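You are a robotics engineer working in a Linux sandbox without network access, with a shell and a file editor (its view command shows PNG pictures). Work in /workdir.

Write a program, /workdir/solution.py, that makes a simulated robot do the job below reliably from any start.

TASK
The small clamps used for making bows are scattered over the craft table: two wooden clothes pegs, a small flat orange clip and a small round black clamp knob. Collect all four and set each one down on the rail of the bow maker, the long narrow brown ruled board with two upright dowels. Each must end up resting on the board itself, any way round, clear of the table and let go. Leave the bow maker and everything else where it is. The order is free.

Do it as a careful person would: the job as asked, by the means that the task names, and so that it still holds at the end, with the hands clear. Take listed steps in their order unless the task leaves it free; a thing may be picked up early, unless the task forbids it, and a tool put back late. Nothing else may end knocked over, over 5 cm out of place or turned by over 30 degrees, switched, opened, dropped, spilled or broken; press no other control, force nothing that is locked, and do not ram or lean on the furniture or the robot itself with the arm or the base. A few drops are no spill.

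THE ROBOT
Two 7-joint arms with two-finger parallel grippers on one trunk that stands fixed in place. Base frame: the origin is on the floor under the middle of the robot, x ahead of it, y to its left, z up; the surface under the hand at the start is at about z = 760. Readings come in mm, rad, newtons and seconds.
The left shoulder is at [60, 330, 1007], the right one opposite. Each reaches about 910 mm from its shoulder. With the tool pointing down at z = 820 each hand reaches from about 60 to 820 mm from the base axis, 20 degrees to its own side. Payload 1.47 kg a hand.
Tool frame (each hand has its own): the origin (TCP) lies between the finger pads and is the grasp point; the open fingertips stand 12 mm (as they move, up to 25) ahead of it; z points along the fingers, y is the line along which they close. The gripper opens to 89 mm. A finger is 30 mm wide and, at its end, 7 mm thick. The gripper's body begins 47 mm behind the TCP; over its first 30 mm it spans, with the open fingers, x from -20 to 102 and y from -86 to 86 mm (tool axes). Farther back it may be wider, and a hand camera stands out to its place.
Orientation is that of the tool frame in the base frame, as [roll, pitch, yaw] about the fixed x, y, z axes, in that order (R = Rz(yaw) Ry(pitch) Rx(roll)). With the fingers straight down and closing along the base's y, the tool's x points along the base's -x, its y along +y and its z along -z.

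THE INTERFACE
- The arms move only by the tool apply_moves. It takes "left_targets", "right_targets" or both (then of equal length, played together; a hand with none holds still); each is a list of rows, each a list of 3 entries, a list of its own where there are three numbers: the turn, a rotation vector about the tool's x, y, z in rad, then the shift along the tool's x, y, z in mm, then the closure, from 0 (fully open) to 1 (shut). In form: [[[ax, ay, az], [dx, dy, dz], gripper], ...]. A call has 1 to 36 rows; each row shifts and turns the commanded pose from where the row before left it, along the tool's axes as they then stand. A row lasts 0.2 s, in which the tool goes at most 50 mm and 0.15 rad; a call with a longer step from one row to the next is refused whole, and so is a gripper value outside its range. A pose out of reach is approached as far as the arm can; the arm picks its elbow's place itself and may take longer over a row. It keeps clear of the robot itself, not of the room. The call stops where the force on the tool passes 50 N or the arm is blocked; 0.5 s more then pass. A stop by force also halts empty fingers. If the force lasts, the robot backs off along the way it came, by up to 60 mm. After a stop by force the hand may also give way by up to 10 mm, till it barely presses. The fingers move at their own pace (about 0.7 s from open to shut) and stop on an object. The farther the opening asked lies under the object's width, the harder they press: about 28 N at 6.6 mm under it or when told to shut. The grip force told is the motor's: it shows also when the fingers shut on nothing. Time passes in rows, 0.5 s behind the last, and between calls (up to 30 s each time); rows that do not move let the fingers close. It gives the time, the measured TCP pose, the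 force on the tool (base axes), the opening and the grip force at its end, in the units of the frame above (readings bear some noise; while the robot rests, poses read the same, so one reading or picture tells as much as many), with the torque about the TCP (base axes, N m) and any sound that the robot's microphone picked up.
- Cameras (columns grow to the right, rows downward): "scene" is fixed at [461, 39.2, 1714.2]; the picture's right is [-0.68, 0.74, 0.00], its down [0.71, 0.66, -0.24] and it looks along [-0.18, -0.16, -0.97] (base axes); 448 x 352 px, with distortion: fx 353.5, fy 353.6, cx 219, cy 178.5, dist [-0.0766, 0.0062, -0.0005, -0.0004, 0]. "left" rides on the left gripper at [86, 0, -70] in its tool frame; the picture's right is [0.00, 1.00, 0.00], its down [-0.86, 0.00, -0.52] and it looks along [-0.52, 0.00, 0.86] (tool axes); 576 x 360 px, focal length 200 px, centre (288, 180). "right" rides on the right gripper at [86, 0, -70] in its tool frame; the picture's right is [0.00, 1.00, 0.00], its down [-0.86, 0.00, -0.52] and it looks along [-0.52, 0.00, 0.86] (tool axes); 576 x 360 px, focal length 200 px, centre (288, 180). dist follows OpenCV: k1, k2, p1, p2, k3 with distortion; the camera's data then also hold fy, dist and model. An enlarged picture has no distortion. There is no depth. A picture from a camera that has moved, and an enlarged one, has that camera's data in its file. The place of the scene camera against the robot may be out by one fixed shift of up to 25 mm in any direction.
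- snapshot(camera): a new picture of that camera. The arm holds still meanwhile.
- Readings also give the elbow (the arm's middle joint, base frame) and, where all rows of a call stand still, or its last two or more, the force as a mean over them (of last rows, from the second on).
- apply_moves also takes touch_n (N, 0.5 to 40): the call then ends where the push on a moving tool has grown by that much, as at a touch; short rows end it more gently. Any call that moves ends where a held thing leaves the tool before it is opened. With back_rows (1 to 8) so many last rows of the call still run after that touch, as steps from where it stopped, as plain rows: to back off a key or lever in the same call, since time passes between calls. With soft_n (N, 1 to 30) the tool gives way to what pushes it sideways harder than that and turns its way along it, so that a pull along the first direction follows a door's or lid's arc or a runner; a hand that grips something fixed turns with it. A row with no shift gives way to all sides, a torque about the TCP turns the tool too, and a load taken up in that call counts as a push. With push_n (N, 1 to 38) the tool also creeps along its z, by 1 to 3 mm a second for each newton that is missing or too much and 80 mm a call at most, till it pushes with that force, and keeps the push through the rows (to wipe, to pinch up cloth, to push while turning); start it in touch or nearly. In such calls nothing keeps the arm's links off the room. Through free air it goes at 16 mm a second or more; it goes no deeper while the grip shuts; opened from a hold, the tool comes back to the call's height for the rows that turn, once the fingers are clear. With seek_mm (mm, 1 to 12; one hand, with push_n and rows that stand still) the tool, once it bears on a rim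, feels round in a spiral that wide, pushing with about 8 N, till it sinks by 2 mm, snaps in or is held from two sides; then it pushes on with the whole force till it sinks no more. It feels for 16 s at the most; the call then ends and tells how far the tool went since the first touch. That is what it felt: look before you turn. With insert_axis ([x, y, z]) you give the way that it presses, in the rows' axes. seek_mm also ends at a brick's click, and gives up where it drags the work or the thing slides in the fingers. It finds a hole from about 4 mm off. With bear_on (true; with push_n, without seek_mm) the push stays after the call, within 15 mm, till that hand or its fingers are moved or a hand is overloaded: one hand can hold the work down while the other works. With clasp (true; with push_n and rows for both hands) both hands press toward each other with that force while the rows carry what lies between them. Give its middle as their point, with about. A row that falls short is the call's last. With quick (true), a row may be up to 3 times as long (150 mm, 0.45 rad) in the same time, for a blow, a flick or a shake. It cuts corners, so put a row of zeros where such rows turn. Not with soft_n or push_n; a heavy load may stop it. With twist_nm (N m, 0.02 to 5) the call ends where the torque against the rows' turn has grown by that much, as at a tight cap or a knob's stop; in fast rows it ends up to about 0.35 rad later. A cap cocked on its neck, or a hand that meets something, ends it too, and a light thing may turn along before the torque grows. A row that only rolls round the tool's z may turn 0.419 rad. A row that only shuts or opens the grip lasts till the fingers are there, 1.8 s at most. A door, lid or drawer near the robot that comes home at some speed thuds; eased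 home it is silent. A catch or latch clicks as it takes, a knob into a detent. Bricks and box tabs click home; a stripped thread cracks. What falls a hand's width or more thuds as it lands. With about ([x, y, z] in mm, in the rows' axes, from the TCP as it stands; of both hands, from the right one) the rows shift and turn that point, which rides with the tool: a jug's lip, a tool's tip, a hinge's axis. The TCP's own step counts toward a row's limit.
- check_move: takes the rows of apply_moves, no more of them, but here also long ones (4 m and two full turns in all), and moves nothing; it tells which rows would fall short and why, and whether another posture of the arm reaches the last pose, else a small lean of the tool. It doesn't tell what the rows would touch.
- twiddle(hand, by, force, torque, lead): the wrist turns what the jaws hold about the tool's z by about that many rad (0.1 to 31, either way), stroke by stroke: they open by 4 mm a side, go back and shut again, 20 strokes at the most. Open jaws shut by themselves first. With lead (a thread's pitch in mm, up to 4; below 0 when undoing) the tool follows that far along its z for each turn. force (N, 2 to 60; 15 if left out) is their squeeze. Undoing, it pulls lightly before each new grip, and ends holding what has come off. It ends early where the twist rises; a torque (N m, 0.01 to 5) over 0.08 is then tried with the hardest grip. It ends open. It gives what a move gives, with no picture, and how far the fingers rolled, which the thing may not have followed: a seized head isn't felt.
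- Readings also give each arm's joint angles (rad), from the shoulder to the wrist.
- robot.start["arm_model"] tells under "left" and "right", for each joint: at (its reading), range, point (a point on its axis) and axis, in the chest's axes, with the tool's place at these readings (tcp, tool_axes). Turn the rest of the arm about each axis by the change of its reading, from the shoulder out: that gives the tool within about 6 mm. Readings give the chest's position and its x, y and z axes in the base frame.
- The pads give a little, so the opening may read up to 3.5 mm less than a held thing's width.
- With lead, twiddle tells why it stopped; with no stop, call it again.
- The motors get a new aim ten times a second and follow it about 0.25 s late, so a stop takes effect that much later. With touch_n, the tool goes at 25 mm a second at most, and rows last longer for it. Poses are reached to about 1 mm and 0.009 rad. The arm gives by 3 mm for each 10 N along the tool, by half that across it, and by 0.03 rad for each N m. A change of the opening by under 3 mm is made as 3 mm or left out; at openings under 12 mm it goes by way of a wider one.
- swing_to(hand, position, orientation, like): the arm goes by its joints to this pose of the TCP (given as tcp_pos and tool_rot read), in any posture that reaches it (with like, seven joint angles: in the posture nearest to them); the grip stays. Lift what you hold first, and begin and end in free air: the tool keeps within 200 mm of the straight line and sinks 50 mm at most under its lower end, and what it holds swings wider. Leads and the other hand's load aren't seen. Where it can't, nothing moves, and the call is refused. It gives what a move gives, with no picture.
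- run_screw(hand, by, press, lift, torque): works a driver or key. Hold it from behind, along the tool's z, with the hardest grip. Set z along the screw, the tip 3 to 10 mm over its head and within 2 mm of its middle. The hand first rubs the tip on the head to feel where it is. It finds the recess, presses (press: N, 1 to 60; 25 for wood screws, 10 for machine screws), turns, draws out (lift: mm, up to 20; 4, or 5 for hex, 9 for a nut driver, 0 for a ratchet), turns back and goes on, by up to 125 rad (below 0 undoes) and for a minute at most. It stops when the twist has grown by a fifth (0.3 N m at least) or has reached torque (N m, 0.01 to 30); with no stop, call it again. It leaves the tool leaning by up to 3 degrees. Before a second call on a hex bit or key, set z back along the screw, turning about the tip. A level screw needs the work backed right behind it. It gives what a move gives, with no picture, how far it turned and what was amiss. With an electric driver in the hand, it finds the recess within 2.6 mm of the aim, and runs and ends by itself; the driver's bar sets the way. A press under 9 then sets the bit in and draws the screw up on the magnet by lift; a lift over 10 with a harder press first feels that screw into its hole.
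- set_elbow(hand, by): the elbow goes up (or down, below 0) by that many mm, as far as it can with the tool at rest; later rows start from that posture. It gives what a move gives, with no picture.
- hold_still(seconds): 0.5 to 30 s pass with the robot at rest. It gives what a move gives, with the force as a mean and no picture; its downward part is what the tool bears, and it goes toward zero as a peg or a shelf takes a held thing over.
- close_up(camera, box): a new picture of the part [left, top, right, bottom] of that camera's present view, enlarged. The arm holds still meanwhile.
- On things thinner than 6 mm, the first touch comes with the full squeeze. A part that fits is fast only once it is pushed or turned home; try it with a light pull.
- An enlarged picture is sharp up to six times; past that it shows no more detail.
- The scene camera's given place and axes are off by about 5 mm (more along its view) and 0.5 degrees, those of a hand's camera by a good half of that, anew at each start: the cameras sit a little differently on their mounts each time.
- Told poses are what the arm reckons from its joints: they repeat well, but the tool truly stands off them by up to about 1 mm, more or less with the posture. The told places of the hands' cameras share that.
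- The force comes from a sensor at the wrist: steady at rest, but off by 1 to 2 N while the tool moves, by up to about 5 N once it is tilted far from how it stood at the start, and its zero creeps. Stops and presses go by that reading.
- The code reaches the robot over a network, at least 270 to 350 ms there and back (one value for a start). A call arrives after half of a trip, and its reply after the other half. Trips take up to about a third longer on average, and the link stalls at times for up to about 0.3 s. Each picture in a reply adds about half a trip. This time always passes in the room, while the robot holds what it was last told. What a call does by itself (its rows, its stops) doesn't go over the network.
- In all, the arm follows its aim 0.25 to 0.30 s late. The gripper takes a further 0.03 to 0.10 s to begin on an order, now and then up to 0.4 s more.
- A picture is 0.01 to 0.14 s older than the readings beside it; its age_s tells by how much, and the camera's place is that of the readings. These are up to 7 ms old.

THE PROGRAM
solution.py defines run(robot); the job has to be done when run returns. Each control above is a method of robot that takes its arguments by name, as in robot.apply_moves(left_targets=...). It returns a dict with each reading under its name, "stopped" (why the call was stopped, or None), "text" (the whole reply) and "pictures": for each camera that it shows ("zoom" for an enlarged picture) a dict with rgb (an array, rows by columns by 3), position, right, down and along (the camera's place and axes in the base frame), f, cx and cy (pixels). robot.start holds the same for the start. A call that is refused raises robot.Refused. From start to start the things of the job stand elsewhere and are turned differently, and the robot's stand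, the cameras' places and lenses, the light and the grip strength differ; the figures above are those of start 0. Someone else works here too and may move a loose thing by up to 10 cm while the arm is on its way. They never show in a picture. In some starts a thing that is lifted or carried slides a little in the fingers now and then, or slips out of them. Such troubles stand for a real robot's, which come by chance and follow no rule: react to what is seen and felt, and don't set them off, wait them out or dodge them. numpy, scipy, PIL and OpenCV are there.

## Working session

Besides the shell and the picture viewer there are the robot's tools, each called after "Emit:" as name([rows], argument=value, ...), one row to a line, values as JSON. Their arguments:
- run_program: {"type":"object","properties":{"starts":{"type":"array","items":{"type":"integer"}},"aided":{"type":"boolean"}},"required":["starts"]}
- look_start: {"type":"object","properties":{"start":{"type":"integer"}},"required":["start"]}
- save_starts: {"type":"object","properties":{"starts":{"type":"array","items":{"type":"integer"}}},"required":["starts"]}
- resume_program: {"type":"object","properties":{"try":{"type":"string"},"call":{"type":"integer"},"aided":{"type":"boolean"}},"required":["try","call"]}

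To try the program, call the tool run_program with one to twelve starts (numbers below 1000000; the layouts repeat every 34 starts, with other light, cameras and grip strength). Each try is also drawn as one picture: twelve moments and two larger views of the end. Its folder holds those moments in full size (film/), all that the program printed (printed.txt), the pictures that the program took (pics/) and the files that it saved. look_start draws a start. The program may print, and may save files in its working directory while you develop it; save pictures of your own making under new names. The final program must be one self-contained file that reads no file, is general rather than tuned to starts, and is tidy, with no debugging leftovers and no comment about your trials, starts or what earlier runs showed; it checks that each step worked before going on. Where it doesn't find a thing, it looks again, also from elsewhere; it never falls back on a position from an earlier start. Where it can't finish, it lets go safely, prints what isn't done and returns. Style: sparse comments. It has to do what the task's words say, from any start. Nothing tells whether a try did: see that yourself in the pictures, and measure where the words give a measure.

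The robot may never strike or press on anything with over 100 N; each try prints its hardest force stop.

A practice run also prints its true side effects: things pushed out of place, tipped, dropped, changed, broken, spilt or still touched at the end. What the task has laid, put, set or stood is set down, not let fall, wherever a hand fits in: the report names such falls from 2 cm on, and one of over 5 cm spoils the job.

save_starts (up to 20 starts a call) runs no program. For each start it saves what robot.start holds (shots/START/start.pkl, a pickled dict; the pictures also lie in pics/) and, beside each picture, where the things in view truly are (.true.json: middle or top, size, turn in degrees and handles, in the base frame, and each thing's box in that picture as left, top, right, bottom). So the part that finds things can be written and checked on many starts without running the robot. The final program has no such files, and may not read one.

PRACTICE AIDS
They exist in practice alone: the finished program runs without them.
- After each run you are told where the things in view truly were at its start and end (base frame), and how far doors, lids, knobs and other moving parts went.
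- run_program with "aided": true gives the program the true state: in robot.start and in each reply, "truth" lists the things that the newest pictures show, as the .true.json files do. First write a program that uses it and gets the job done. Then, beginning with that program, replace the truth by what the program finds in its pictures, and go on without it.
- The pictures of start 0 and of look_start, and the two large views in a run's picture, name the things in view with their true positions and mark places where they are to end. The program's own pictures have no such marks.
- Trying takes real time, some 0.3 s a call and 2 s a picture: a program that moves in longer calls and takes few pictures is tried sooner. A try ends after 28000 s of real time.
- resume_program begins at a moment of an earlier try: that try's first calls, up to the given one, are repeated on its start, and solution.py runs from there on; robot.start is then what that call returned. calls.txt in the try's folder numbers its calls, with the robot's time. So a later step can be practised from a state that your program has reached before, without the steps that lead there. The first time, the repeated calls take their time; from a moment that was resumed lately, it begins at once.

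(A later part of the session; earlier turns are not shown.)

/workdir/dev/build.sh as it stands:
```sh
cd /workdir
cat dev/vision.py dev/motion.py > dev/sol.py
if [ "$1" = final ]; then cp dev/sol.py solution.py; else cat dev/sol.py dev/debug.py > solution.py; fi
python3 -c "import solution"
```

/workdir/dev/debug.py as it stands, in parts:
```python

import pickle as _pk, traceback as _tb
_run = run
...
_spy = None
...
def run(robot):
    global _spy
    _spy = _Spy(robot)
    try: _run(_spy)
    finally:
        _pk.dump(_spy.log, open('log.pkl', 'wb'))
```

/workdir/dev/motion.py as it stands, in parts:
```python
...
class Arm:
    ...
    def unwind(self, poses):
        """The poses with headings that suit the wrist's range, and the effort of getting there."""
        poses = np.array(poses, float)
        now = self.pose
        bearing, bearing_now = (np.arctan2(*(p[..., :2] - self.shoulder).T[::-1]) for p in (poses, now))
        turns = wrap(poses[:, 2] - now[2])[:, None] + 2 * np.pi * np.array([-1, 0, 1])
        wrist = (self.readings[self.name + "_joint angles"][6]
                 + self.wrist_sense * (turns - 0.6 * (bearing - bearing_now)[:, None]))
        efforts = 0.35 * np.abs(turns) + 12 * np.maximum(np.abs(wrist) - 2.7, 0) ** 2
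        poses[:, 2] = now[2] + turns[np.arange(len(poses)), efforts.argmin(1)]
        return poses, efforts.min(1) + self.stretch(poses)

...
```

View /workdir/runs/005_start0/film.png

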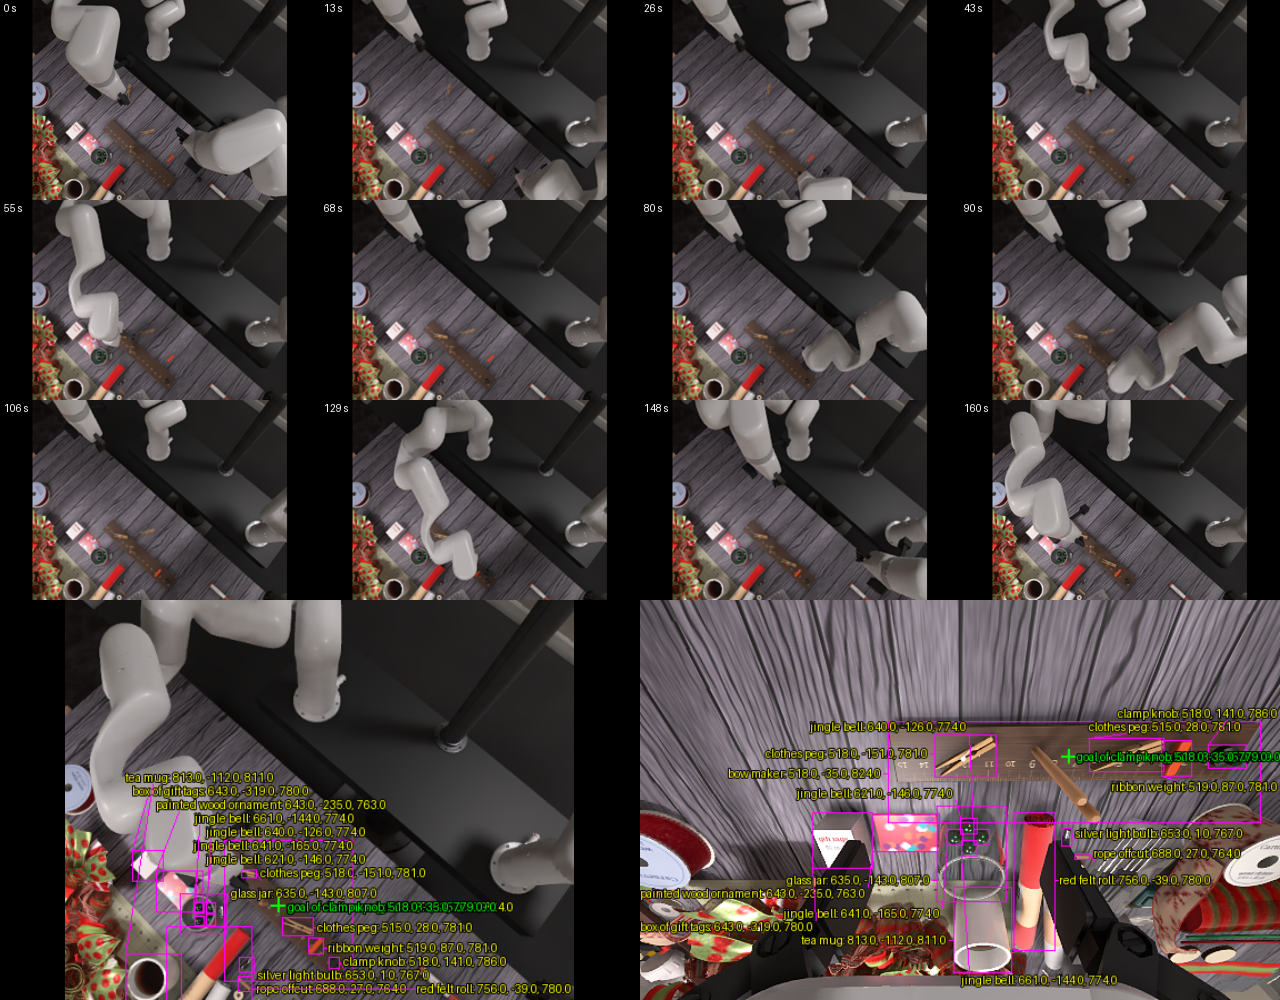

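```bash
cd /workdir; head -100 runs/005_start0/printed.txt | grep -v ' look ' | sed 's/F=\[[^]]*\]//' | cut -c1-170
```

```text
  #1 1.3 left n=3 [340.2, 219.3, 1104.4] yaw=-0 q7=-2.578 gap=88.8  el=[ -20.  433. 1274.]  
  #2 2.5 right n=2 [339.6, -220.3, 1104.9] yaw=-0 q7=-2.316 gap=88.8  el=[  38. -502. 1249.]  
SURVEY 2 [516.25 -33.75   4.72] ['peg[332, -282]/30 L0 s0.29', 'peg[419, -74]/147 L0 s0.24', 'clip[429, 89]/-0 L0 s0.35', 'knob[411, 245]/0 L0 s0.48']
  #5 7.3 right n=5 [329.6, -399.7, 1100.6] yaw=-0 q7=-2.608 gap=88.8  el=[ -22. -556. 1182.]  
 plan left [411. 245.] -10 42 cost 1.5 uv [-280. -102.]
  #7 9.4 left n=5 [411.0, 245.7, 940.1] yaw=-10 q7=-2.883 gap=41.5  el=[  31.  399. 1295.]  
 rail [-2.5e+00  5.0e+00  2.0e-03]
 sight knob[412, 246]/0 L0 s0.52 1.4142135623730951
 plan left [412. 246.] -10 42 cost 1.7 uv [-281. -101.]
  #10 11.4 left n=1 [412.2, 245.3, 940.1] yaw=-10 q7=-2.883 gap=41.5  el=[  32.  399. 1295.]  
  #11 13.1 left n=3 [412.2, 244.7, 830.0] yaw=-10 q7=-2.988 gap=41.5  el=[  84.  350. 1303.]  
 sight knob[413, 246]/0 L0 s0.55 0.5635601121442106
  #13 14.7 left n=1 [412.6, 247.2, 811.3] yaw=-10 q7=-3.014 gap=41.5  el=[  97.  335. 1302.]  
  #14 19.8 left n=14 [412.5, 245.8, 784.9] yaw=-10 q7=-2.426 gap=41.5  el=[ 149.  472. 1253.]  
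  #15 21.2 left n=1 [412.7, 245.0, 785.7] yaw=-10 q7=-2.431 gap=23.5  el=[ 149.  473. 1252.]  
  #16 22.5 left n=2 [412.0, 246.3, 840.6] yaw=-10 q7=-2.491 gap=23.5  el=[ 114.  490. 1252.]  
 plan left [514. 140.] -9 0 cost 2.2 uv [-174.    0.]
  #18 25.5 left n=6 [515.3, 140.5, 840.7] yaw=-9 q7=-2.381 gap=23.5  el=[ 234.  419. 1231.]  
 rail [-2.     1.24  -0.007]
  #20 27.1 left n=1 [512.7, 141.1, 827.7] yaw=-9 q7=-2.363 gap=23.5  el=[ 238.  420. 1228.]  
  #21 30.7 left n=14 [513.8, 141.2, 801.8] yaw=-9 q7=-2.33 gap=23.5  el=[ 251.  421. 1217.]  
  #22 32.0 left n=1 [513.8, 141.2, 801.8] yaw=-9 q7=-2.33 gap=37.7  el=[ 251.  421. 1217.]  
  #23 33.1 left n=1 [514.1, 140.9, 826.9] yaw=-9 q7=-2.361 gap=37.7  el=[ 242.  422. 1224.]  
  #24 34.6 left n=3 [513.4, 142.0, 939.5] yaw=-9 q7=-2.473 gap=37.7  el=[ 197.  419. 1256.]  
 sight knob[513, 142]/0 L16 s0.70 0.5546169849544859
  #26 37.9 left n=9 [332.0, 399.1, 1101.2] yaw=-0 q7=-2.604 gap=88.8  el=[ -19.  558. 1182.]  
 plan right [ 332. -282.] 30 30 cost 1.5 uv [ 246. -187.]
  #28 40.0 right n=5 [332.3, -282.3, 939.8] yaw=31 q7=-2.751 gap=30.5  el=[  35. -585. 1158.]  
 rail None
 sight peg[335, -280]/31 L0 s0.31 3.132142614089311
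 plan right [ 335. -280.] 31 30 cost 1.0 uv [ 244. -184.]
  #31 42.0 right n=1 [335.0, -279.3, 940.0] yaw=30 q7=-2.747 gap=30.5  el=[  38. -584. 1160.]  
  #32 43.4 right n=3 [335.3, -279.9, 830.1] yaw=31 q7=-2.693 gap=30.5  el=[  52. -582. 1166.]  
 sight peg[336, -280]/31 L0 s0.29 1.252615789355246
  #34 45.0 right n=1 [336.3, -280.6, 811.1] yaw=31 q7=-2.686 gap=30.5  el=[  59. -579. 1170.]  
  #35 48.7 right n=14 [336.1, -279.7, 786.5] yaw=31 q7=-2.653 gap=30.5  el=[  73. -576. 1175.]  
  #36 49.9 right n=1 [336.1, -279.6, 786.4] yaw=31 q7=-2.653 gap=12.5  el=[  73. -576. 1175.]  
  #37 51.1 right n=2 [335.7, -280.0, 840.4] yaw=31 q7=-2.723 gap=12.5  el=[  46. -579. 1170.]  
 plan right [ 518. -154.] -59 0 cost 4.7 uv [120.  -0.]
  #39 55.1 right n=13 [517.8, -153.0, 840.7] yaw=-59 q7=-1.243 gap=12.5  el=[ 228. -419. 1236.]  
 rail [-1.5    1.24   0.011]
  #41 56.8 right n=1 [516.9, -152.3, 827.1] yaw=-59 q7=-1.216 gap=12.5  el=[ 233. -418. 1232.]  
  #42 60.7 right n=14 [518.5, -152.4, 801.8] yaw=-59 q7=-1.19 gap=12.5  el=[ 248. -420. 1220.]  
  #43 61.9 right n=1 [518.5, -152.3, 801.8] yaw=-59 q7=-1.187 gap=25.9  el=[ 248. -420. 1220.]  
  #44 63.1 right n=1 [518.4, -152.6, 827.1] yaw=-59 q7=-1.211 gap=25.9  el=[ 235. -421. 1230.]  
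  #45 64.5 right n=3 [518.3, -152.4, 939.2] yaw=-59 q7=-1.333 gap=25.9  el=[ 192. -416. 1260.]  
 sight peg[515, -152]/121 L16 s0.22 2.873766585691698
  #47 68.0 right n=8 [329.9, -399.1, 1101.8] yaw=0 q7=-2.463 gap=88.8  el=[  18. -588. 1149.]  
 plan left [429.  89.] 0 29 cost 1.5 uv [-124.  -86.]
  #49 71.0 left n=9 [429.3, 89.0, 939.4] yaw=0 q7=-2.402 gap=28.3  el=[ 118.  352. 1298.]  
 rail [-2.74e+00  7.60e-01 -1.00e-03]
 sight clip[430, 89]/-1 L0 s0.61 1.829999999999997
 plan left [430.  89.] -1 29 cost 1.5 uv [-124.  -84.]
  #52 73.0 left n=1 [430.8, 88.0, 940.6] yaw=-1 q7=-2.416 gap=28.8  el=[ 118.  353. 1298.]  
  #53 74.6 left n=3 [430.6, 88.6, 829.7] yaw=-1 q7=-2.861 gap=28.3  el=[  94.  220. 1281.]  
 sight clip[427, 89]/-2 L0 s0.54 4.009999999999988
  #55 76.2 left n=1 [427.5, 89.0, 811.1] yaw=-2 q7=-2.913 gap=28.8  el=[  98.  209. 1277.]  
  #56 80.0 left n=14 [426.8, 88.0, 786.1] yaw=-2 q7=-2.941 gap=28.3  el=[ 114.  203. 1271.]  
  #57 81.5 left n=1 [426.8, 87.9, 786.0] yaw=-2 q7=-2.941 gap=12.0  el=[ 114.  203. 1271.]  
  #58 82.7 left n=2 [427.1, 88.4, 841.0] yaw=-2 q7=-2.768 gap=12.0  el=[ 104.  252. 1291.]  
 plan left [515.  86.] 1 0 cost 5.7 uv [-120.    0.]
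  #60 85.2 left n=4 [514.5, 86.1, 840.9] yaw=1 q7=-2.95 gap=12.0  el=[ 143.  186. 1254.]  
 rail [-1.     1.     0.005]
  #62 86.8 left n=1 [513.4, 87.6, 827.7] yaw=1 q7=-2.967 gap=12.0  el=[ 146.  183. 1251.]  
  #63 90.5 left n=14 [513.1, 87.0, 802.0] yaw=1 q7=-2.969 gap=12.0  el=[ 158.  181. 1245.]  
  #64 91.7 left n=1 [513.1, 87.0, 802.0] yaw=1 q7=-2.969 gap=25.9  el=[ 158.  181. 1245.]  
  #65 92.7 left n=1 [512.6, 86.9, 826.8] yaw=1 q7=-2.925 gap=25.9  el=[ 151.  191. 1254.]  
  #66 94.3 left n=3 [512.9, 86.9, 940.1] yaw=1 q7=-2.803 gap=25.9  el=[ 127.  238. 1282.]  
 sight clip[516, 88]/2 L16 s0.52 4.118597817155245
  #68 100.8 left n=25 [419.8, 246.0, 1023.0] yaw=-176 q7=0.548 gap=88.8  el=[  31.  423. 1288.]  
  #69 106.5 left n=24 [331.4, 399.9, 1101.7] yaw=-0 q7=2.99 gap=88.8  el=[ -81.  331. 1269.]  
 plan right [419. -74.] -33 30 cost 1.7 uv [ 39. -98.]
  #71 109.6 right n=9 [418.4, -73.8, 939.4] yaw=-33 q7=-1.674 gap=30.0  el=[ 139. -375. 1290.]  
 rail [-1.    -2.24  -0.011]
 sight peg[418, -75]/148 L0 s0.29 2.219442304398648
 plan right [418. -75.] -32 30 cost 1.5 uv [ 40. -99.]
  #74 111.6 right n=1 [418.9, -75.9, 940.6] yaw=-32 q7=-1.686 gap=29.5  el=[ 140. -379. 1290.]  
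  #75 113.2 right n=3 [418.8, -76.0, 829.5] yaw=-32 q7=-1.613 gap=29.5  el=[ 184. -354. 1277.]  
 sight peg[419, -76]/148 L0 s0.26 1.256025477448601
  #77 115.0 right n=1 [418.6, -76.1, 810.7] yaw=-33 q7=-1.557 gap=29.5  el=[ 197. -354. 1270.]  
  #78 118.7 right n=13 [418.6, -75.7, 786.2] yaw=-32 q7=-1.504 gap=30.0  el=[ 216. -353. 1260.]  
  #79 120.1 right n=1 [418.5, -75.6, 786.1] yaw=-32 q7=-1.504 gap=12.5  el=[ 216. -353. 1260.]  
  #80 121.5 right n=2 [418.9, -75.9, 840.4] yaw=-32 q7=-1.641 gap=12.5  el=[ 175. -353. 1281.]  
 plan right [516.  26.] -69 0 cost 6.6 uv [-60.   0.]
```

```bash
cd /workdir; python3 - <<'E'
s=open('dev/motion.py').read()
s=s.replace("(turns - 0.6 * (bearing","(turns - 0.35 * (bearing").replace("12 * np.maximum(np.abs(wrist) - 2.7, 0) ** 2","6 * np.maximum(np.abs(wrist) - 2.65, 0) ** 2")
open('dev/motion.py','w').write(s)
s=open('dev/debug.py').read()
s=s.replace("""        _pk.dump(_spy.log, open('log.pkl', 'wb'))
""","""        _pk.dump(_spy.log, open('log.pkl', 'wb'))
        _f_.close()
""")
s=s.replace("import pickle as _pk, traceback as _tb","""import pickle as _pk, traceback as _tb, builtins as _b
_f_ = None
def print(*a, **k):
    _b.print(*a, file=_f_, flush=True)
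    if not (str(a[0]).startswith(' ') or a[0] == 'SURVEY'): _b.print(*a)""")
s=s.replace("    global _spy\n","    global _spy, _f_\n    _f_ = open('trace.txt', 'w')\n")
open('dev/debug.py','w').write(s)
E
sh dev/build.sh
```

```text
(no output)
```

Emit:
run_program(starts=[35,36,38,39,41,42], aided=true)

```text
start 35: the program ran to its end; ended at 147 s after 97 calls; force stops 0; side effects: none; picture: runs/006_start35/film.png
truly, at the start (base frame, mm): clothes peg middle [276.0, -225.0, 765.0], turned 48.0 degrees; bow maker middle [482.0, -182.0, 824.0], turned 88.0 degrees; clothes peg middle [329.0, 130.0, 765.0], turned -75.0 degrees; ribbon weight middle [324.0, 27.0, 765.0], turned 104.0 degrees; clamp knob middle [280.0, 197.0, 770.0], turned 136.0 degrees; marker pen middle [400.0, 310.0, 769.0], turned 90.0 degrees; snowflake ribbon spool middle [636.0, 171.0, 793.0], turned 90.0 degrees; wired end of the snowflake spool middle [725.0, 101.0, 830.0], turned to -0.2 degrees (shut 0.0, open 70.0); glass jar middle [635.0, -194.0, 807.0], turned 90.0 degrees; silver light bulb middle [653.0, -49.0, 767.0], turned 178.0 degrees; jingle bell middle [621.0, -196.0, 774.0], turned 128.0 degrees; tool case lid middle [719.0, 53.0, 787.0], turned to -0.0 degrees (shut 0.0, open 110.0); rope offcut middle [688.0, -24.0, 764.0], turned 92.0 degrees; jingle bell middle [640.0, -176.0, 774.0], turned 88.0 degrees; jingle bell middle [640.0, -215.0, 774.0], turned 170.0 degrees; clear tool case middle [715.0, 51.0, 773.0], turned 166.0 degrees
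truly, at the end (base frame, mm): clothes peg middle [475.0, -298.0, 781.0], turned 108.0 degrees; bow maker middle [482.0, -182.0, 824.0], turned 88.0 degrees; clothes peg middle [488.0, -71.0, 781.0], turned -121.0 degrees; ribbon weight middle [480.0, -356.0, 781.0], turned 89.0 degrees; clamp knob middle [489.0, -9.0, 786.0], turned 136.0 degrees; glass jar middle [635.0, -194.0, 807.0], turned 90.0 degrees; silver light bulb middle [653.0, -49.0, 767.0], turned 178.0 degrees; jingle bell middle [621.0, -196.0, 774.0], turned 128.0 degrees; jingle bell middle [640.0, -176.0, 774.0], turned 88.0 degrees; jingle bell middle [640.0, -215.0, 774.0], turned 170.0 degrees; rope offcut middle [688.0, -24.0, 764.0], turned 92.0 degrees; jingle bell middle [661.0, -194.0, 774.0], turned -150.0 degrees; star wood slice middle [714.0, -15.0, 764.0], turned 90.0 degrees; tool case lid middle [719.0, 53.0, 787.0], turned to -0.0 degrees (shut 0.0, open 110.0); wired end of the snowflake spool middle [725.0, 101.0, 830.0], turned to -0.2 degrees (shut 0.0, open 70.0); clear tool case middle [715.0, 51.0, 773.0], turned 166.0 degrees
truly, parts that move: wired end of the snowflake spool turns from 0 (shut) to 70 (open) degrees: -0.2 at the start, -0.2 to -0.2 on the way, -0.2 at the end; tool case lid turns from 0 (shut) to 110 (open) degrees: -0 at the start, -0 to -0 on the way, -0 at the end; first back candy striped ribbon tail turns from 0 (shut) to 55 (open) degrees: -0 at the start, -0 to -0 on the way, -0 at the end; third back dotted ribbon tail turns from 0 (shut) to 55 (open) degrees: -0 at the start, -0 to -0 on the way, -0 at the end; second back candy striped ribbon tail turns from 0 (shut) to 55 (open) degrees: -0 at the start, -0 to -0 on the way, -0 at the end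; second back dotted ribbon tail turns from 0 (shut) to 55 (open) degrees: -0 at the start, -0 to -0 on the way, -0 at the end; jute ruffle turns from 0 (shut) to 35 (open) degrees: -0 at the start, -0 to -0 on the way, -0 at the end
All four clamps lie on the rail.

start 36: the program ran to its end; ended at 470 s after 247 calls; force stops 1, the hardest at 50 N; side effects: red mesh roll was pushed out of place; picture: runs/006_start36/film.png
truly, at the start (base frame, mm): clothes peg middle [465.0, -354.0, 765.0], turned -169.0 degrees; bow maker middle [456.0, -43.0, 824.0], turned 100.0 degrees; clothes peg middle [346.0, 212.0, 765.0], turned -170.0 degrees; ribbon weight middle [306.0, -59.0, 765.0], turned -167.0 degrees; clamp knob middle [417.0, 232.0, 770.0], turned -161.0 degrees; marker pen middle [350.0, 310.0, 769.0], turned 90.0 degrees; glass jar middle [585.0, -193.0, 807.0], turned 90.0 degrees; snowflake ribbon spool middle [586.0, 171.0, 793.0], turned 90.0 degrees; jingle bell middle [571.0, -196.0, 774.0], turned 128.0 degrees; jingle bell middle [590.0, -176.0, 774.0], turned 88.0 degrees; jingle bell middle [591.0, -215.0, 774.0], turned 170.0 degrees; jingle bell middle [611.0, -194.0, 774.0], turned -150.0 degrees; wired end of the snowflake spool middle [675.0, 102.0, 830.0], turned to -0.2 degrees (shut 0.0, open 70.0); painted wood ornament middle [593.0, -285.0, 763.0], turned 90.0 degrees; silver light bulb middle [603.0, -49.0, 767.0], turned 178.0 degrees; red mesh roll middle [693.0, 272.0, 801.0], turned 96.0 degrees
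truly, at the end (base frame, mm): clothes peg middle [473.0, -149.0, 781.0], turned 120.0 degrees; bow maker middle [456.0, -43.0, 824.0], turned 100.0 degrees; clothes peg middle [438.0, 57.0, 781.0], turned -70.0 degrees; ribbon weight middle [489.0, -225.0, 781.0], turned -80.0 degrees; clamp knob middle [427.0, 129.0, 786.0], turned -161.0 degrees; box of gift tags middle [593.0, -369.0, 780.0], turned 90.0 degrees; glass jar middle [585.0, -193.0, 807.0], turned 90.0 degrees; painted wood ornament middle [593.0, -285.0, 763.0], turned 90.0 degrees; third back dotted ribbon tail middle [688.0, -437.0, 839.0], turned to -0.0 degrees (shut 0.0, open 55.0); second back candy striped ribbon tail middle [700.0, -416.0, 829.0], turned to -0.0 degrees (shut 0.0, open 55.0); jute ruffle middle [733.0, -381.0, 853.0], turned to -0.0 degrees (shut 0.0, open 35.0); jingle bell middle [591.0, -215.0, 774.0], turned 170.0 degrees; jingle bell middle [571.0, -196.0, 774.0], turned 128.0 degrees; first back candy striped ribbon tail middle [671.0, -468.0, 822.0], turned to -0.0 degrees (shut 0.0, open 55.0); jute ruffle middle [739.0, -385.0, 847.0], turned to -0.0 degrees (shut 0.0, open 35.0); jingle bell middle [611.0, -194.0, 774.0], turned -150.0 degrees
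truly, parts that move: wired end of the snowflake spool turns from 0 (shut) to 70 (open) degrees: -0.2 at the start, -1.1 to -0.2 on the way, -1.1 at the end; tool case lid turns from 0 (shut) to 110 (open) degrees: -0 at the start, -0 to -0 on the way, -0 at the end; third back dotted ribbon tail turns from 0 (shut) to 55 (open) degrees: -0 at the start, -0 to -0 on the way, -0 at the end; first back candy striped ribbon tail turns from 0 (shut) to 55 (open) degrees: -0 at the start, -0 to -0 on the way, -0 at the end; second back candy striped ribbon tail turns from 0 (shut) to 55 (open) degrees: -0 at the start, -0 to -0 on the way, -0 at the end; jute ruffle turns from 0 (shut) to 35 (open) degrees: -0 at the start, -0 to -0 on the way, -0 at the end; second back dotted ribbon tail turns from 0 (shut) to 55 (open) degrees: -0 at the start, -0 to -0 on the way, -0 at the end; jute ruffle turns from 0 (shut) to 35 (open) degrees: -0 at the start, -0 to -0 on the way, -0 at the end
Looking again: the peg is not where it seemed to be
Looking again: the left hand was stopped in row 3 (left hand): the force on the tool passed its limit at 50 N (the readings are from after the stop); the commanded pose is now the measured one
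Looking again: the peg is not where it seemed to be
Looking again: the clip is not where it seemed to be
Looking again: the clip is not where it seemed to be
Looking again: the peg is not where it seemed to be
Looking again: the peg is not where it seemed to be
All four clamps lie on the rail.

start 38: the program ran to its end; ended at 89 s after 66 calls; force stops 1, the hardest at 50 N; side effects: none; picture: runs/006_start38/film.png
truly, at the start (base frame, mm): clothes peg middle [328.0, -185.0, 765.0], turned 56.0 degrees; bow maker middle [450.0, -50.0, 824.0], turned 90.0 degrees; clothes peg middle [269.0, 40.0, 765.0], turned 74.0 degrees; ribbon weight middle [387.0, 120.0, 765.0], turned 29.0 degrees; clamp knob middle [279.0, 362.0, 770.0], turned -47.0 degrees; marker pen middle [350.0, 310.0, 769.0], turned 90.0 degrees; snowflake ribbon spool middle [586.0, 171.0, 793.0], turned 90.0 degrees; glass jar middle [585.0, -194.0, 807.0], turned 90.0 degrees; green bauble middle [559.0, 459.0, 790.0], turned 90.0 degrees; jingle bell middle [571.0, -196.0, 774.0], turned 128.0 degrees; jingle bell middle [590.0, -176.0, 774.0], turned 88.0 degrees; jingle bell middle [590.0, -215.0, 774.0], turned 170.0 degrees; wired end of the snowflake spool middle [675.0, 101.0, 830.0], turned to -0.2 degrees (shut 0.0, open 70.0); red mesh roll middle [693.0, 272.0, 801.0], turned 96.0 degrees; jingle bell middle [611.0, -194.0, 774.0], turned -150.0 degrees; silver light bulb middle [603.0, -49.0, 767.0], turned 178.0 degrees
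truly, at the end (base frame, mm): clothes peg middle [328.0, -185.0, 765.0], turned 56.0 degrees; bow maker middle [450.0, -50.0, 824.0], turned 90.0 degrees; clothes peg middle [269.0, 40.0, 765.0], turned 74.0 degrees; ribbon weight middle [387.0, 120.0, 765.0], turned 29.0 degrees; clamp knob middle [279.0, 362.0, 770.0], turned -47.0 degrees; marker pen middle [350.0, 310.0, 769.0], turned 90.0 degrees; glass jar middle [585.0, -194.0, 807.0], turned 90.0 degrees; jingle bell middle [571.0, -196.0, 774.0], turned 128.0 degrees; snowflake ribbon spool middle [586.0, 171.0, 793.0], turned 90.0 degrees; jingle bell middle [590.0, -215.0, 774.0], turned 170.0 degrees; jingle bell middle [590.0, -176.0, 774.0], turned 88.0 degrees; jingle bell middle [611.0, -194.0, 774.0], turned -150.0 degrees; green bauble middle [559.0, 459.0, 790.0], turned 90.0 degrees; painted wood ornament middle [593.0, -285.0, 763.0], turned 90.0 degrees; box of gift tags middle [593.0, -370.0, 780.0], turned 90.0 degrees
truly, parts that move: wired end of the snowflake spool turns from 0 (shut) to 70 (open) degrees: -0.2 at the start, -0.2 to -0.2 on the way, -0.2 at the end; third back dotted ribbon tail turns from 0 (shut) to 55 (open) degrees: -0 at the start, -0 to -0 on the way, -0 at the end; first back candy striped ribbon tail turns from 0 (shut) to 55 (open) degrees: -0 at the start, -0 to -0 on the way, -0 at the end
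Looking again: the left hand was stopped in row 3 (left hand): the force on the tool passed its limit at 50 N (the readings are from after the stop); the commanded pose is now the measured one
Looking again: the left hand fell short
Looking again: the left hand fell short
Looking again: the left hand fell short
Looking again: the left hand fell short
Looking again: the left hand fell short
Looking again: the left hand fell short
Looking again: the left hand fell short
Looking again: the left hand fell short
Looking again: the left hand fell short
Looking again: the left hand fell short
Looking again: the left hand fell short
Looking again: the left hand fell short
Looking again: the left hand fell short
Not on the rail: peg, peg, clip, knob

start 39: the program ran to its end; ended at 256 s after 149 calls; force stops 0; side effects: none; picture: runs/006_start39/film.png
truly, at the start (base frame, mm): clothes peg middle [257.0, -235.0, 765.0], turned 144.0 degrees; bow maker middle [383.0, 53.0, 824.0], turned 85.0 degrees; clothes peg middle [249.0, 209.0, 765.0], turned -163.0 degrees; ribbon weight middle [316.0, -192.0, 765.0], turned 1.0 degrees; clamp knob middle [258.0, 22.0, 770.0], turned 64.0 degrees; snowflake ribbon spool middle [586.0, 221.0, 793.0], turned 90.0 degrees; wired end of the snowflake spool middle [675.0, 151.0, 830.0], turned to -0.2 degrees (shut 0.0, open 70.0); marker pen middle [350.0, 360.0, 769.0], turned 90.0 degrees; glass jar middle [585.0, -144.0, 807.0], turned 90.0 degrees; tool case lid middle [669.0, 103.0, 787.0], turned to -0.0 degrees (shut 0.0, open 110.0); jingle bell middle [571.0, -146.0, 774.0], turned 128.0 degrees; clear tool case middle [665.0, 101.0, 773.0], turned 166.0 degrees; jingle bell middle [590.0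, -165.0, 774.0], turned 170.0 degrees; silver light bulb middle [603.0, 1.0, 767.0], turned 178.0 degrees; jingle bell middle [590.0, -126.0, 774.0], turned 88.0 degrees; red mesh roll middle [693.0, 322.0, 801.0], turned 96.0 degrees
truly, at the end (base frame, mm): clothes peg middle [371.0, -59.0, 781.0], turned 64.0 degrees; bow maker middle [383.0, 53.0, 824.0], turned 85.0 degrees; clothes peg middle [394.0, 165.0, 781.0], turned -76.0 degrees; ribbon weight middle [399.0, 230.0, 781.0], turned 54.0 degrees; clamp knob middle [364.0, -123.0, 786.0], turned 109.0 degrees; snowflake ribbon spool middle [586.0, 221.0, 793.0], turned 90.0 degrees; marker pen middle [350.0, 360.0, 769.0], turned 90.0 degrees; wired end of the snowflake spool middle [675.0, 151.0, 830.0], turned to -0.2 degrees (shut 0.0, open 70.0); tool case lid middle [669.0, 103.0, 787.0], turned to -0.0 degrees (shut 0.0, open 110.0); silver light bulb middle [603.0, 1.0, 767.0], turned 178.0 degrees; clear tool case middle [665.0, 101.0, 773.0], turned 166.0 degrees; rope offcut middle [638.0, 26.0, 764.0], turned 92.0 degrees; embossing stylus middle [667.0, 132.0, 769.0], turned 166.0 degrees; embossing stylus middle [664.0, 121.0, 769.0], turned 166.0 degrees; embossing stylus middle [661.0, 110.0, 769.0], turned 166.0 degrees; star wood slice middle [664.0, 35.0, 764.0], turned 90.0 degrees
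truly, parts that move: wired end of the snowflake spool turns from 0 (shut) to 70 (open) degrees: -0.2 at the start, -0.2 to -0.2 on the way, -0.2 at the end; tool case lid turns from 0 (shut) to 110 (open) degrees: -0 at the start, -0 to -0 on the way, -0 at the end; first back candy striped ribbon tail turns from 0 (shut) to 55 (open) degrees: -0 at the start, -0 to -0 on the way, -0 at the end; third back dotted ribbon tail turns from 0 (shut) to 55 (open) degrees: -0 at the start, -0 to -0 on the way, -0 at the end; second back dotted ribbon tail turns from 0 (shut) to 55 (open) degrees: -0 at the start, -0 to -0 on the way, -0 at the end; second back candy striped ribbon tail turns from 0 (shut) to 55 (open) degrees: -0 at the start, -0 to -0 on the way, -0 at the end
Looking again: the peg is not where it seemed to be
Looking again: the peg is not where it seemed to be
Looking again: the peg is not where it seemed to be
All four clamps lie on the rail.

start 41: the program ran to its end; ended at 486 s after 272 calls; force stops 0; side effects: none; picture: runs/006_start41/film.png
truly, at the start (base frame, mm): clothes peg middle [361.0, -247.0, 765.0], turned 36.0 degrees; bow maker middle [470.0, -103.0, 824.0], turned 88.0 degrees; clothes peg middle [394.0, 32.0, 765.0], turned -93.0 degrees; ribbon weight middle [277.0, -206.0, 765.0], turned 71.0 degrees; clamp knob middle [258.0, 165.0, 770.0], turned -22.0 degrees; snowflake ribbon spool middle [586.0, 171.0, 793.0], turned 90.0 degrees; wired end of the snowflake spool middle [675.0, 102.0, 830.0], turned to -0.2 degrees (shut 0.0, open 70.0); glass jar middle [585.0, -193.0, 807.0], turned 90.0 degrees; silver light bulb middle [603.0, -49.0, 767.0], turned 178.0 degrees; jingle bell middle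 [571.0, -196.0, 774.0], turned 128.0 degrees; tool case lid middle [669.0, 53.0, 787.0], turned to -0.0 degrees (shut 0.0, open 110.0); box of gift tags middle [593.0, -369.0, 780.0], turned 90.0 degrees; marker pen middle [350.0, 310.0, 769.0], turned 90.0 degrees; jingle bell middle [591.0, -215.0, 774.0], turned 170.0 degrees; rope offcut middle [638.0, -23.0, 764.0], turned 92.0 degrees; painted wood ornament middle [593.0, -285.0, 763.0], turned 90.0 degrees
truly, at the end (base frame, mm): clothes peg middle [464.0, -211.0, 781.0], turned 107.0 degrees; bow maker middle [470.0, -103.0, 824.0], turned 88.0 degrees; clothes peg middle [470.0, -6.0, 781.0], turned 108.0 degrees; ribbon weight middle [462.0, -286.0, 781.0], turned 88.0 degrees; clamp knob middle [481.0, 70.0, 786.0], turned -47.0 degrees; silver light bulb middle [603.0, -49.0, 767.0], turned 178.0 degrees; snowflake ribbon spool middle [586.0, 171.0, 793.0], turned 90.0 degrees; wired end of the snowflake spool middle [675.0, 102.0, 830.0], turned to -0.2 degrees (shut 0.0, open 70.0); rope offcut middle [638.0, -23.0, 764.0], turned 92.0 degrees; tool case lid middle [669.0, 53.0, 787.0], turned to -0.0 degrees (shut 0.0, open 110.0); clear tool case middle [665.0, 52.0, 773.0], turned 166.0 degrees; star wood slice middle [664.0, -15.0, 764.0], turned 90.0 degrees; embossing stylus middle [661.0, 60.0, 769.0], turned 166.0 degrees; embossing stylus middle [664.0, 72.0, 769.0], turned 166.0 degrees; embossing stylus middle [663.0, 18.0, 769.0], turned 166.0 degrees; embossing stylus middle [667.0, 83.0, 769.0], turned 166.0 degrees
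truly, parts that move: wired end of the snowflake spool turns from 0 (shut) to 70 (open) degrees: -0.2 at the start, -0.2 to -0.2 on the way, -0.2 at the end; tool case lid turns from 0 (shut) to 110 (open) degrees: -0 at the start, -0 to -0 on the way, -0 at the end; third back dotted ribbon tail turns from 0 (shut) to 55 (open) degrees: -0 at the start, -0 to -0 on the way, -0 at the end; first back candy striped ribbon tail turns from 0 (shut) to 55 (open) degrees: -0 at the start, -0 to -0 on the way, -0 at the end; second back candy striped ribbon tail turns from 0 (shut) to 55 (open) degrees: -0 at the start, -0 to -0 on the way, -0 at the end; jute ruffle turns from 0 (shut) to 35 (open) degrees: -0 at the start, -0 to -0 on the way, -0 at the end
Looking again: the peg is not where it seemed to be
Looking again: the left hand cannot reach there
Looking again: the peg is not where it seemed to be
Looking again: the clip is not where it seemed to be
Looking again: the peg is not where it seemed to be
Looking again: the clip is not where it seemed to be
Looking again: the clip is not where it seemed to be
Looking again: the left hand cannot reach there
Looking again: the peg is not where it seemed to be
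All four clamps lie on the rail.

start 42: the program ran to its end; ended at 507 s after 314 calls; force stops 0; side effects: none; picture: runs/006_start42/film.png
truly, at the start (base frame, mm): clothes peg middle [243.0, -30.0, 765.0], turned -19.0 degrees; bow maker middle [443.0, -139.0, 824.0], turned 94.0 degrees; clothes peg middle [338.0, -168.0, 765.0], turned -120.0 degrees; ribbon weight middle [239.0, 42.0, 765.0], turned 31.0 degrees; clamp knob middle [219.0, 262.0, 770.0], turned 58.0 degrees; glass jar middle [585.0, -194.0, 807.0], turned 90.0 degrees; jingle bell middle [571.0, -196.0, 774.0], turned 128.0 degrees; jingle bell middle [590.0, -176.0, 774.0], turned 88.0 degrees; jingle bell middle [590.0, -215.0, 774.0], turned 170.0 degrees; snowflake ribbon spool middle [586.0, 171.0, 793.0], turned 90.0 degrees; jingle bell middle [611.0, -194.0, 774.0], turned -150.0 degrees; painted wood ornament middle [593.0, -285.0, 763.0], turned 90.0 degrees; wired end of the snowflake spool middle [675.0, 101.0, 830.0], turned to -0.2 degrees (shut 0.0, open 70.0); marker pen middle [350.0, 310.0, 769.0], turned 90.0 degrees; box of gift tags middle [593.0, -370.0, 780.0], turned 90.0 degrees; silver light bulb middle [603.0, -49.0, 767.0], turned 178.0 degrees
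truly, at the end (base frame, mm): clothes peg middle [432.0, -32.0, 781.0], turned -66.0 degrees; bow maker middle [443.0, -139.0, 824.0], turned 94.0 degrees; clothes peg middle [338.0, -168.0, 765.0], turned -120.0 degrees; ribbon weight middle [430.0, 33.0, 781.0], turned -66.0 degrees; clamp knob middle [219.0, 262.0, 770.0], turned 58.0 degrees; marker pen middle [351.0, 309.0, 769.0], turned 90.0 degrees; snowflake ribbon spool middle [586.0, 171.0, 793.0], turned 90.0 degrees; red bauble tray middle [580.0, 490.0, 775.0], turned 90.0 degrees; red mesh roll middle [693.0, 272.0, 801.0], turned 96.0 degrees; wired end of the snowflake spool middle [675.0, 101.0, 830.0], turned to -0.2 degrees (shut 0.0, open 70.0); box of gift tags middle [593.0, -370.0, 780.0], turned 90.0 degrees; clear tool case middle [665.0, 51.0, 773.0], turned 166.0 degrees; tool case lid middle [669.0, 53.0, 787.0], turned to -0.0 degrees (shut 0.0, open 110.0); embossing stylus middle [667.0, 82.0, 769.0], turned 166.0 degrees; green felt square middle [757.0, 373.0, 760.0], its own corners [[835.0, 289.0, 761.0], [840.0, 446.0, 760.0], [683.0, 454.0, 760.0], [678.0, 297.0, 760.0]], 100% lying open; embossing stylus middle [664.0, 71.0, 769.0], turned 166.0 degrees
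truly, parts that move: wired end of the snowflake spool turns from 0 (shut) to 70 (open) degrees: -0.2 at the start, -0.2 to -0.2 on the way, -0.2 at the end; third back dotted ribbon tail turns from 0 (shut) to 55 (open) degrees: -0 at the start, -0 to -0 on the way, -0 at the end; first back candy striped ribbon tail turns from 0 (shut) to 55 (open) degrees: -0 at the start, -0 to -0 on the way, -0 at the end; second back candy striped ribbon tail turns from 0 (shut) to 55 (open) degrees: -0 at the start, -0 to -0 on the way, -0 at the end; jute ruffle turns from 0 (shut) to 35 (open) degrees: -0 at the start, -0 to -0 on the way, -0 at the end; tool case lid turns from 0 (shut) to 110 (open) degrees: -0 at the start, -0 to -0 on the way, -0 at the end; jute ruffle turns from 0 (shut) to 35 (open) degrees: -0 at the start, -0 to -0 on the way, -0 at the end; jute ruffle turns from 0 (shut) to 35 (open) degrees: -0 at the start, -0 to -0 on the way, -0 at the end
Looking again: the peg is not where it seemed to be
Looking again: the peg is not where it seemed to be
Looking again: the left hand cannot reach there
Looking again: the knob is not where it seemed to be
Looking again: the knob is not where it seemed to be
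Looking again: the fingers met something over the knob
Looking again: the fingers met something over the knob
Looking again: the fingers met something over the knob
Looking again: the fingers met something over the knob
Looking again: the peg is not where it seemed to be
Looking again: the knob is not where it seemed to be
Looking again: the fingers met something over the knob
Looking again: the fingers met something over the knob
Looking again: the fingers met something over the knob
Not on the rail: peg, knob
```

```bash
cd /workdir/runs; sed 's/F=\[[^]]*\]//' 006_start38/trace.txt | head -22 | cut -c1-210; for s in 36 39 42; do echo == $s; grep -E 'SURVEY|Looking' 006_start$s/trace.txt | cut -c1-190 | head -14; done; grep check: 006_start41/trace.txt | head -3
```

```text
  #1 1.5 right n=3 [339.7, -220.1, 1104.9] yaw=0 q7=-2.529 gap=88.8  el=[ -11. -447. 1271.]  
  #2 2.8 left n=2 [339.8, 220.1, 1105.0] yaw=0 q7=-2.379 gap=88.8  el=[  23.  487. 1257.]  
  #3 look 0 survey
  #4 look 1 survey
SURVEY 2 [449.75 -48.75   1.58] ['peg[679, 405]/23 L0 s0.35', 'peg[270, 39]/73 L0 s0.33', 'clip[386, 114]/121 L0 s0.50', 'knob[277, 362]/0 L0 s0.47']
  #5 7.9 right n=5 [330.0, -400.3, 1100.8] yaw=0 q7=-2.848 gap=88.8  el=[ -66. -487. 1226.]  
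  check: left hand would fall short: row 1, 2 (row 1: the arm is stretched; short by 4.0 mm and 0.0 rad; another posture of the arm reaches the last pose)
 plan left [662. 398.] 13 34 cost 37.8 uv [ 445. -215.]
  #8 11.8 left n=10 [662.4, 398.2, 940.0] yaw=12 q7=-2.693 gap=33.6  el=[ 241.  452. 1210.]  
  #9 look 2 line_up
 rail None
 sight peg[657, 387]/-4 L0 s0.20 41.7184852295635
 plan left [639. 389.] 156 38 cost 26.0 uv [ 436. -192.]
  #11 18.2 left n=20 [637.4, 388.2, 939.7] yaw=157 q7=-0.321 gap=37.6  el=[ 215.  401. 1251.]  
  #12 19.9 left n=3 [637.7, 388.6, 858.6] yaw=157 q7=-0.26 gap=37.6  el=[ 236.  419. 1230.] stopped in row 3 (left hand): the force on the tool passed its limit at 50 N (the readings are from after the  
Looking again: the left hand was stopped in row 3 (left hand): the force on the tool passed its limit at 50 N (the readings are from after the stop); the commanded pose is now the measured one
  #13 21.4 left n=2 [638.2, 388.5, 941.7] yaw=157 q7=-0.302 gap=37.6  el=[ 217.  406. 1248.]  
  #14 26.8 left n=22 [339.8, 220.7, 1104.8] yaw=-0 q7=-3.061 gap=88.8  el=[ -73.  274. 1267.]  
  #15 28.8 right n=5 [339.5, -219.4, 1105.4] yaw=0 q7=-2.531 gap=88.8  el=[ -11. -446. 1272.]  
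  #16 look 3 survey
  #17 look 4 survey
  #18 32.1 left n=5 [337.2, 268.7, 1102.9] yaw=0 q7=-3.061 gap=88.8  el=[ -78.  308. 1270.]  
== 36
SURVEY 2 [452.25 -38.75   1.75] ['peg[676, 399]/22 L0 s0.45', 'peg[341, 210]/12 L0 s0.30', 'clip[301, -60]/104 L0 s0.50', 'knob[410, 232]/0 L0 s0.50']
Looking again: the peg is not where it seemed to be
SURVEY 4 [452.25 -38.75   1.75] ['peg[673, 398]/22 L0 s0.43', 'peg[342, 212]/10 L0 s0.34', 'clip[300, -58]/104 L0 s0.63', 'knob[410, 232]/0 L0 s0.49']
Looking again: the left hand was stopped in row 3 (left hand): the force on the tool passed its limit at 50 N (the readings are from after the stop); the commanded pose is now the measured o
SURVEY 4 [452.25 -38.15   1.75] ['peg[342, 212]/10 L0 s0.34', 'peg[463, -356]/12 L0 s0.24', 'clip[300, -58]/104 L0 s0.67', 'knob[411, 232]/0 L0 s0.51']
SURVEY 5 [452.25 -41.9    1.75] ['peg[657, 581]/46 L0 s0.22', 'peg[435, 55]/109 L16 s0.21', 'clip[691, 394]/59 L0 s0.35', 'knob[423, 128]/0 L16 s0.71']
Looking again: the peg is not where it seemed to be
SURVEY 5 [452.25 -41.9    1.75] ['peg[435, 55]/109 L16 s0.21', 'peg[470, -147]/121 L16 s0.17', 'clip[691, 394]/58 L0 s0.35', 'knob[423, 128]/0 L16 s0.70']
Looking again: the clip is not where it seemed to be
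SURVEY 4 [452.85 -42.45   1.75] ['peg[436, 55]/109 L16 s0.20', 'peg[470, -147]/121 L16 s0.17', 'clip[623, 559]/30 L0 s0.27', 'knob[423, 128]/0 L16 s0.70']
Looking again: the clip is not where it seemed to be
SURVEY 8 [452.85 -41.25   1.75] ['peg[646, 527]/3 L0 s0.60', 'peg[435, 56]/109 L16 s0.21', 'clip[486, -223]/9 L16 s0.29', 'knob[422, 131]/0 L16 s0.74']
Looking again: the peg is not where it seemed to be
SURVEY 8 [452.9  -41.25   1.75] ['peg[658, 526]/30 L0 s0.49', 'peg[435, 55]/108 L16 s0.21', 'clip[486, -224]/8 L16 s0.33', 'knob[422, 131]/0 L16 s0.73']
== 39
SURVEY 2 [381.4   55.     1.47] ['peg[685, 402]/24 L0 s0.46', 'peg[650, 598]/22 L0 s0.33', 'clip[314, -191]/92 L0 s0.49', 'knob[256, 25]/0 L0 s0.65']
Looking again: the peg is not where it seemed to be
SURVEY 4 [380.75  55.     1.47] ['peg[693, 406]/22 L0 s0.50', 'peg[252, -239]/144 L0 s0.35', 'clip[313, -197]/90 L0 s0.58', 'knob[255, 26]/0 L0 s0.67']
Looking again: the peg is not where it seemed to be
SURVEY 4 [380.75  55.65   1.48] ['peg[685, 404]/23 L0 s0.47', 'peg[252, -240]/144 L0 s0.35', 'clip[313, -197]/89 L0 s0.60', 'knob[254, 26]/0 L0 s0.61']
Looking again: the peg is not where it seemed to be
SURVEY 4 [381.    55.65   1.47] ['peg[252, -240]/144 L0 s0.35', 'peg[246, 212]/17 L0 s0.32', 'clip[313, -197]/92 L0 s0.60', 'knob[254, 22]/0 L0 s0.61']
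SURVEY 4 [380.75  55.6    1.47] ['peg[370, -59]/63 L16 s0.24', 'peg[393, 168]/104 L16 s0.23', 'clip[398, 233]/143 L16 s0.52', 'knob[361, -125]/0 L16 s0.66']
== 42
SURVEY 2 [ 443.75 -140.65    1.64] ['peg[688, 403]/23 L0 s0.39', 'peg[651, 566]/47 L0 s0.37', 'clip[240, 41]/119 L0 s0.54', 'knob[680, -398]/0 L0 s0.37']
Looking again: the peg is not where it seemed to be
SURVEY 4 [ 440.65 -143.1     1.64] ['peg[688, 403]/22 L0 s0.39', 'peg[338, -172]/60 L0 s0.37', 'clip[240, 41]/119 L0 s0.55', 'knob[387, 32]/0 L0 s0.36']
Looking again: the peg is not where it seemed to be
SURVEY 4 [ 441.25 -143.15    1.64] ['peg[338, -172]/60 L0 s0.37', 'peg[245, -33]/161 L0 s0.31', 'clip[240, 41]/120 L0 s0.55', 'knob[325, 270]/0 L0 s0.44']
Looking again: the left hand cannot reach there
SURVEY 4 [ 441.25 -142.5     1.64] ['peg[338, -172]/60 L0 s0.37', 'peg[245, -34]/161 L0 s0.30', 'clip[240, 40]/123 L0 s0.52', 'knob[325, 269]/0 L0 s0.40']
Looking again: the knob is not where it seemed to be
SURVEY 4 [ 441.25 -142.5     1.64] ['peg[337, -173]/60 L0 s0.37', 'peg[246, -34]/161 L0 s0.30', 'clip[240, 40]/123 L0 s0.55', 'knob[681, -398]/0 L0 s0.37']
Looking again: the knob is not where it seemed to be
SURVEY 4 [ 441.25 -143.1     1.64] ['peg[338, -172]/60 L0 s0.37', 'peg[244, -33]/162 L0 s0.32', 'clip[240, 41]/121 L0 s0.54', 'knob[324, 320]/0 L0 s0.36']
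Looking again: the fingers met something over the knob
SURVEY 4 [ 441.25 -142.5     1.64] ['peg[338, -172]/60 L0 s0.37', 'peg[245, -34]/161 L0 s0.30', 'clip[239, 41]/122 L0 s0.55', 'knob[324, 325]/0 L0 s0.34']
Looking again: the fingers met something over the knob
  check: left hand would fall short: row 1, 2 (row 1: the arm is stretched; short by 21.0 mm and 0.052 rad; another posture of the arm reaches the last pose)
  check: left hand would fall short: row 3 (row 3: the arm would meet the robot's body; short by 49.0 mm and 0.0 rad; another posture of the arm reaches the last pose)
  check: left hand would fall short: row 4 (row 4: the arm would meet the robot's body; short by 35.0 mm and 0.0 rad; another posture of the arm reaches the last pose)
```

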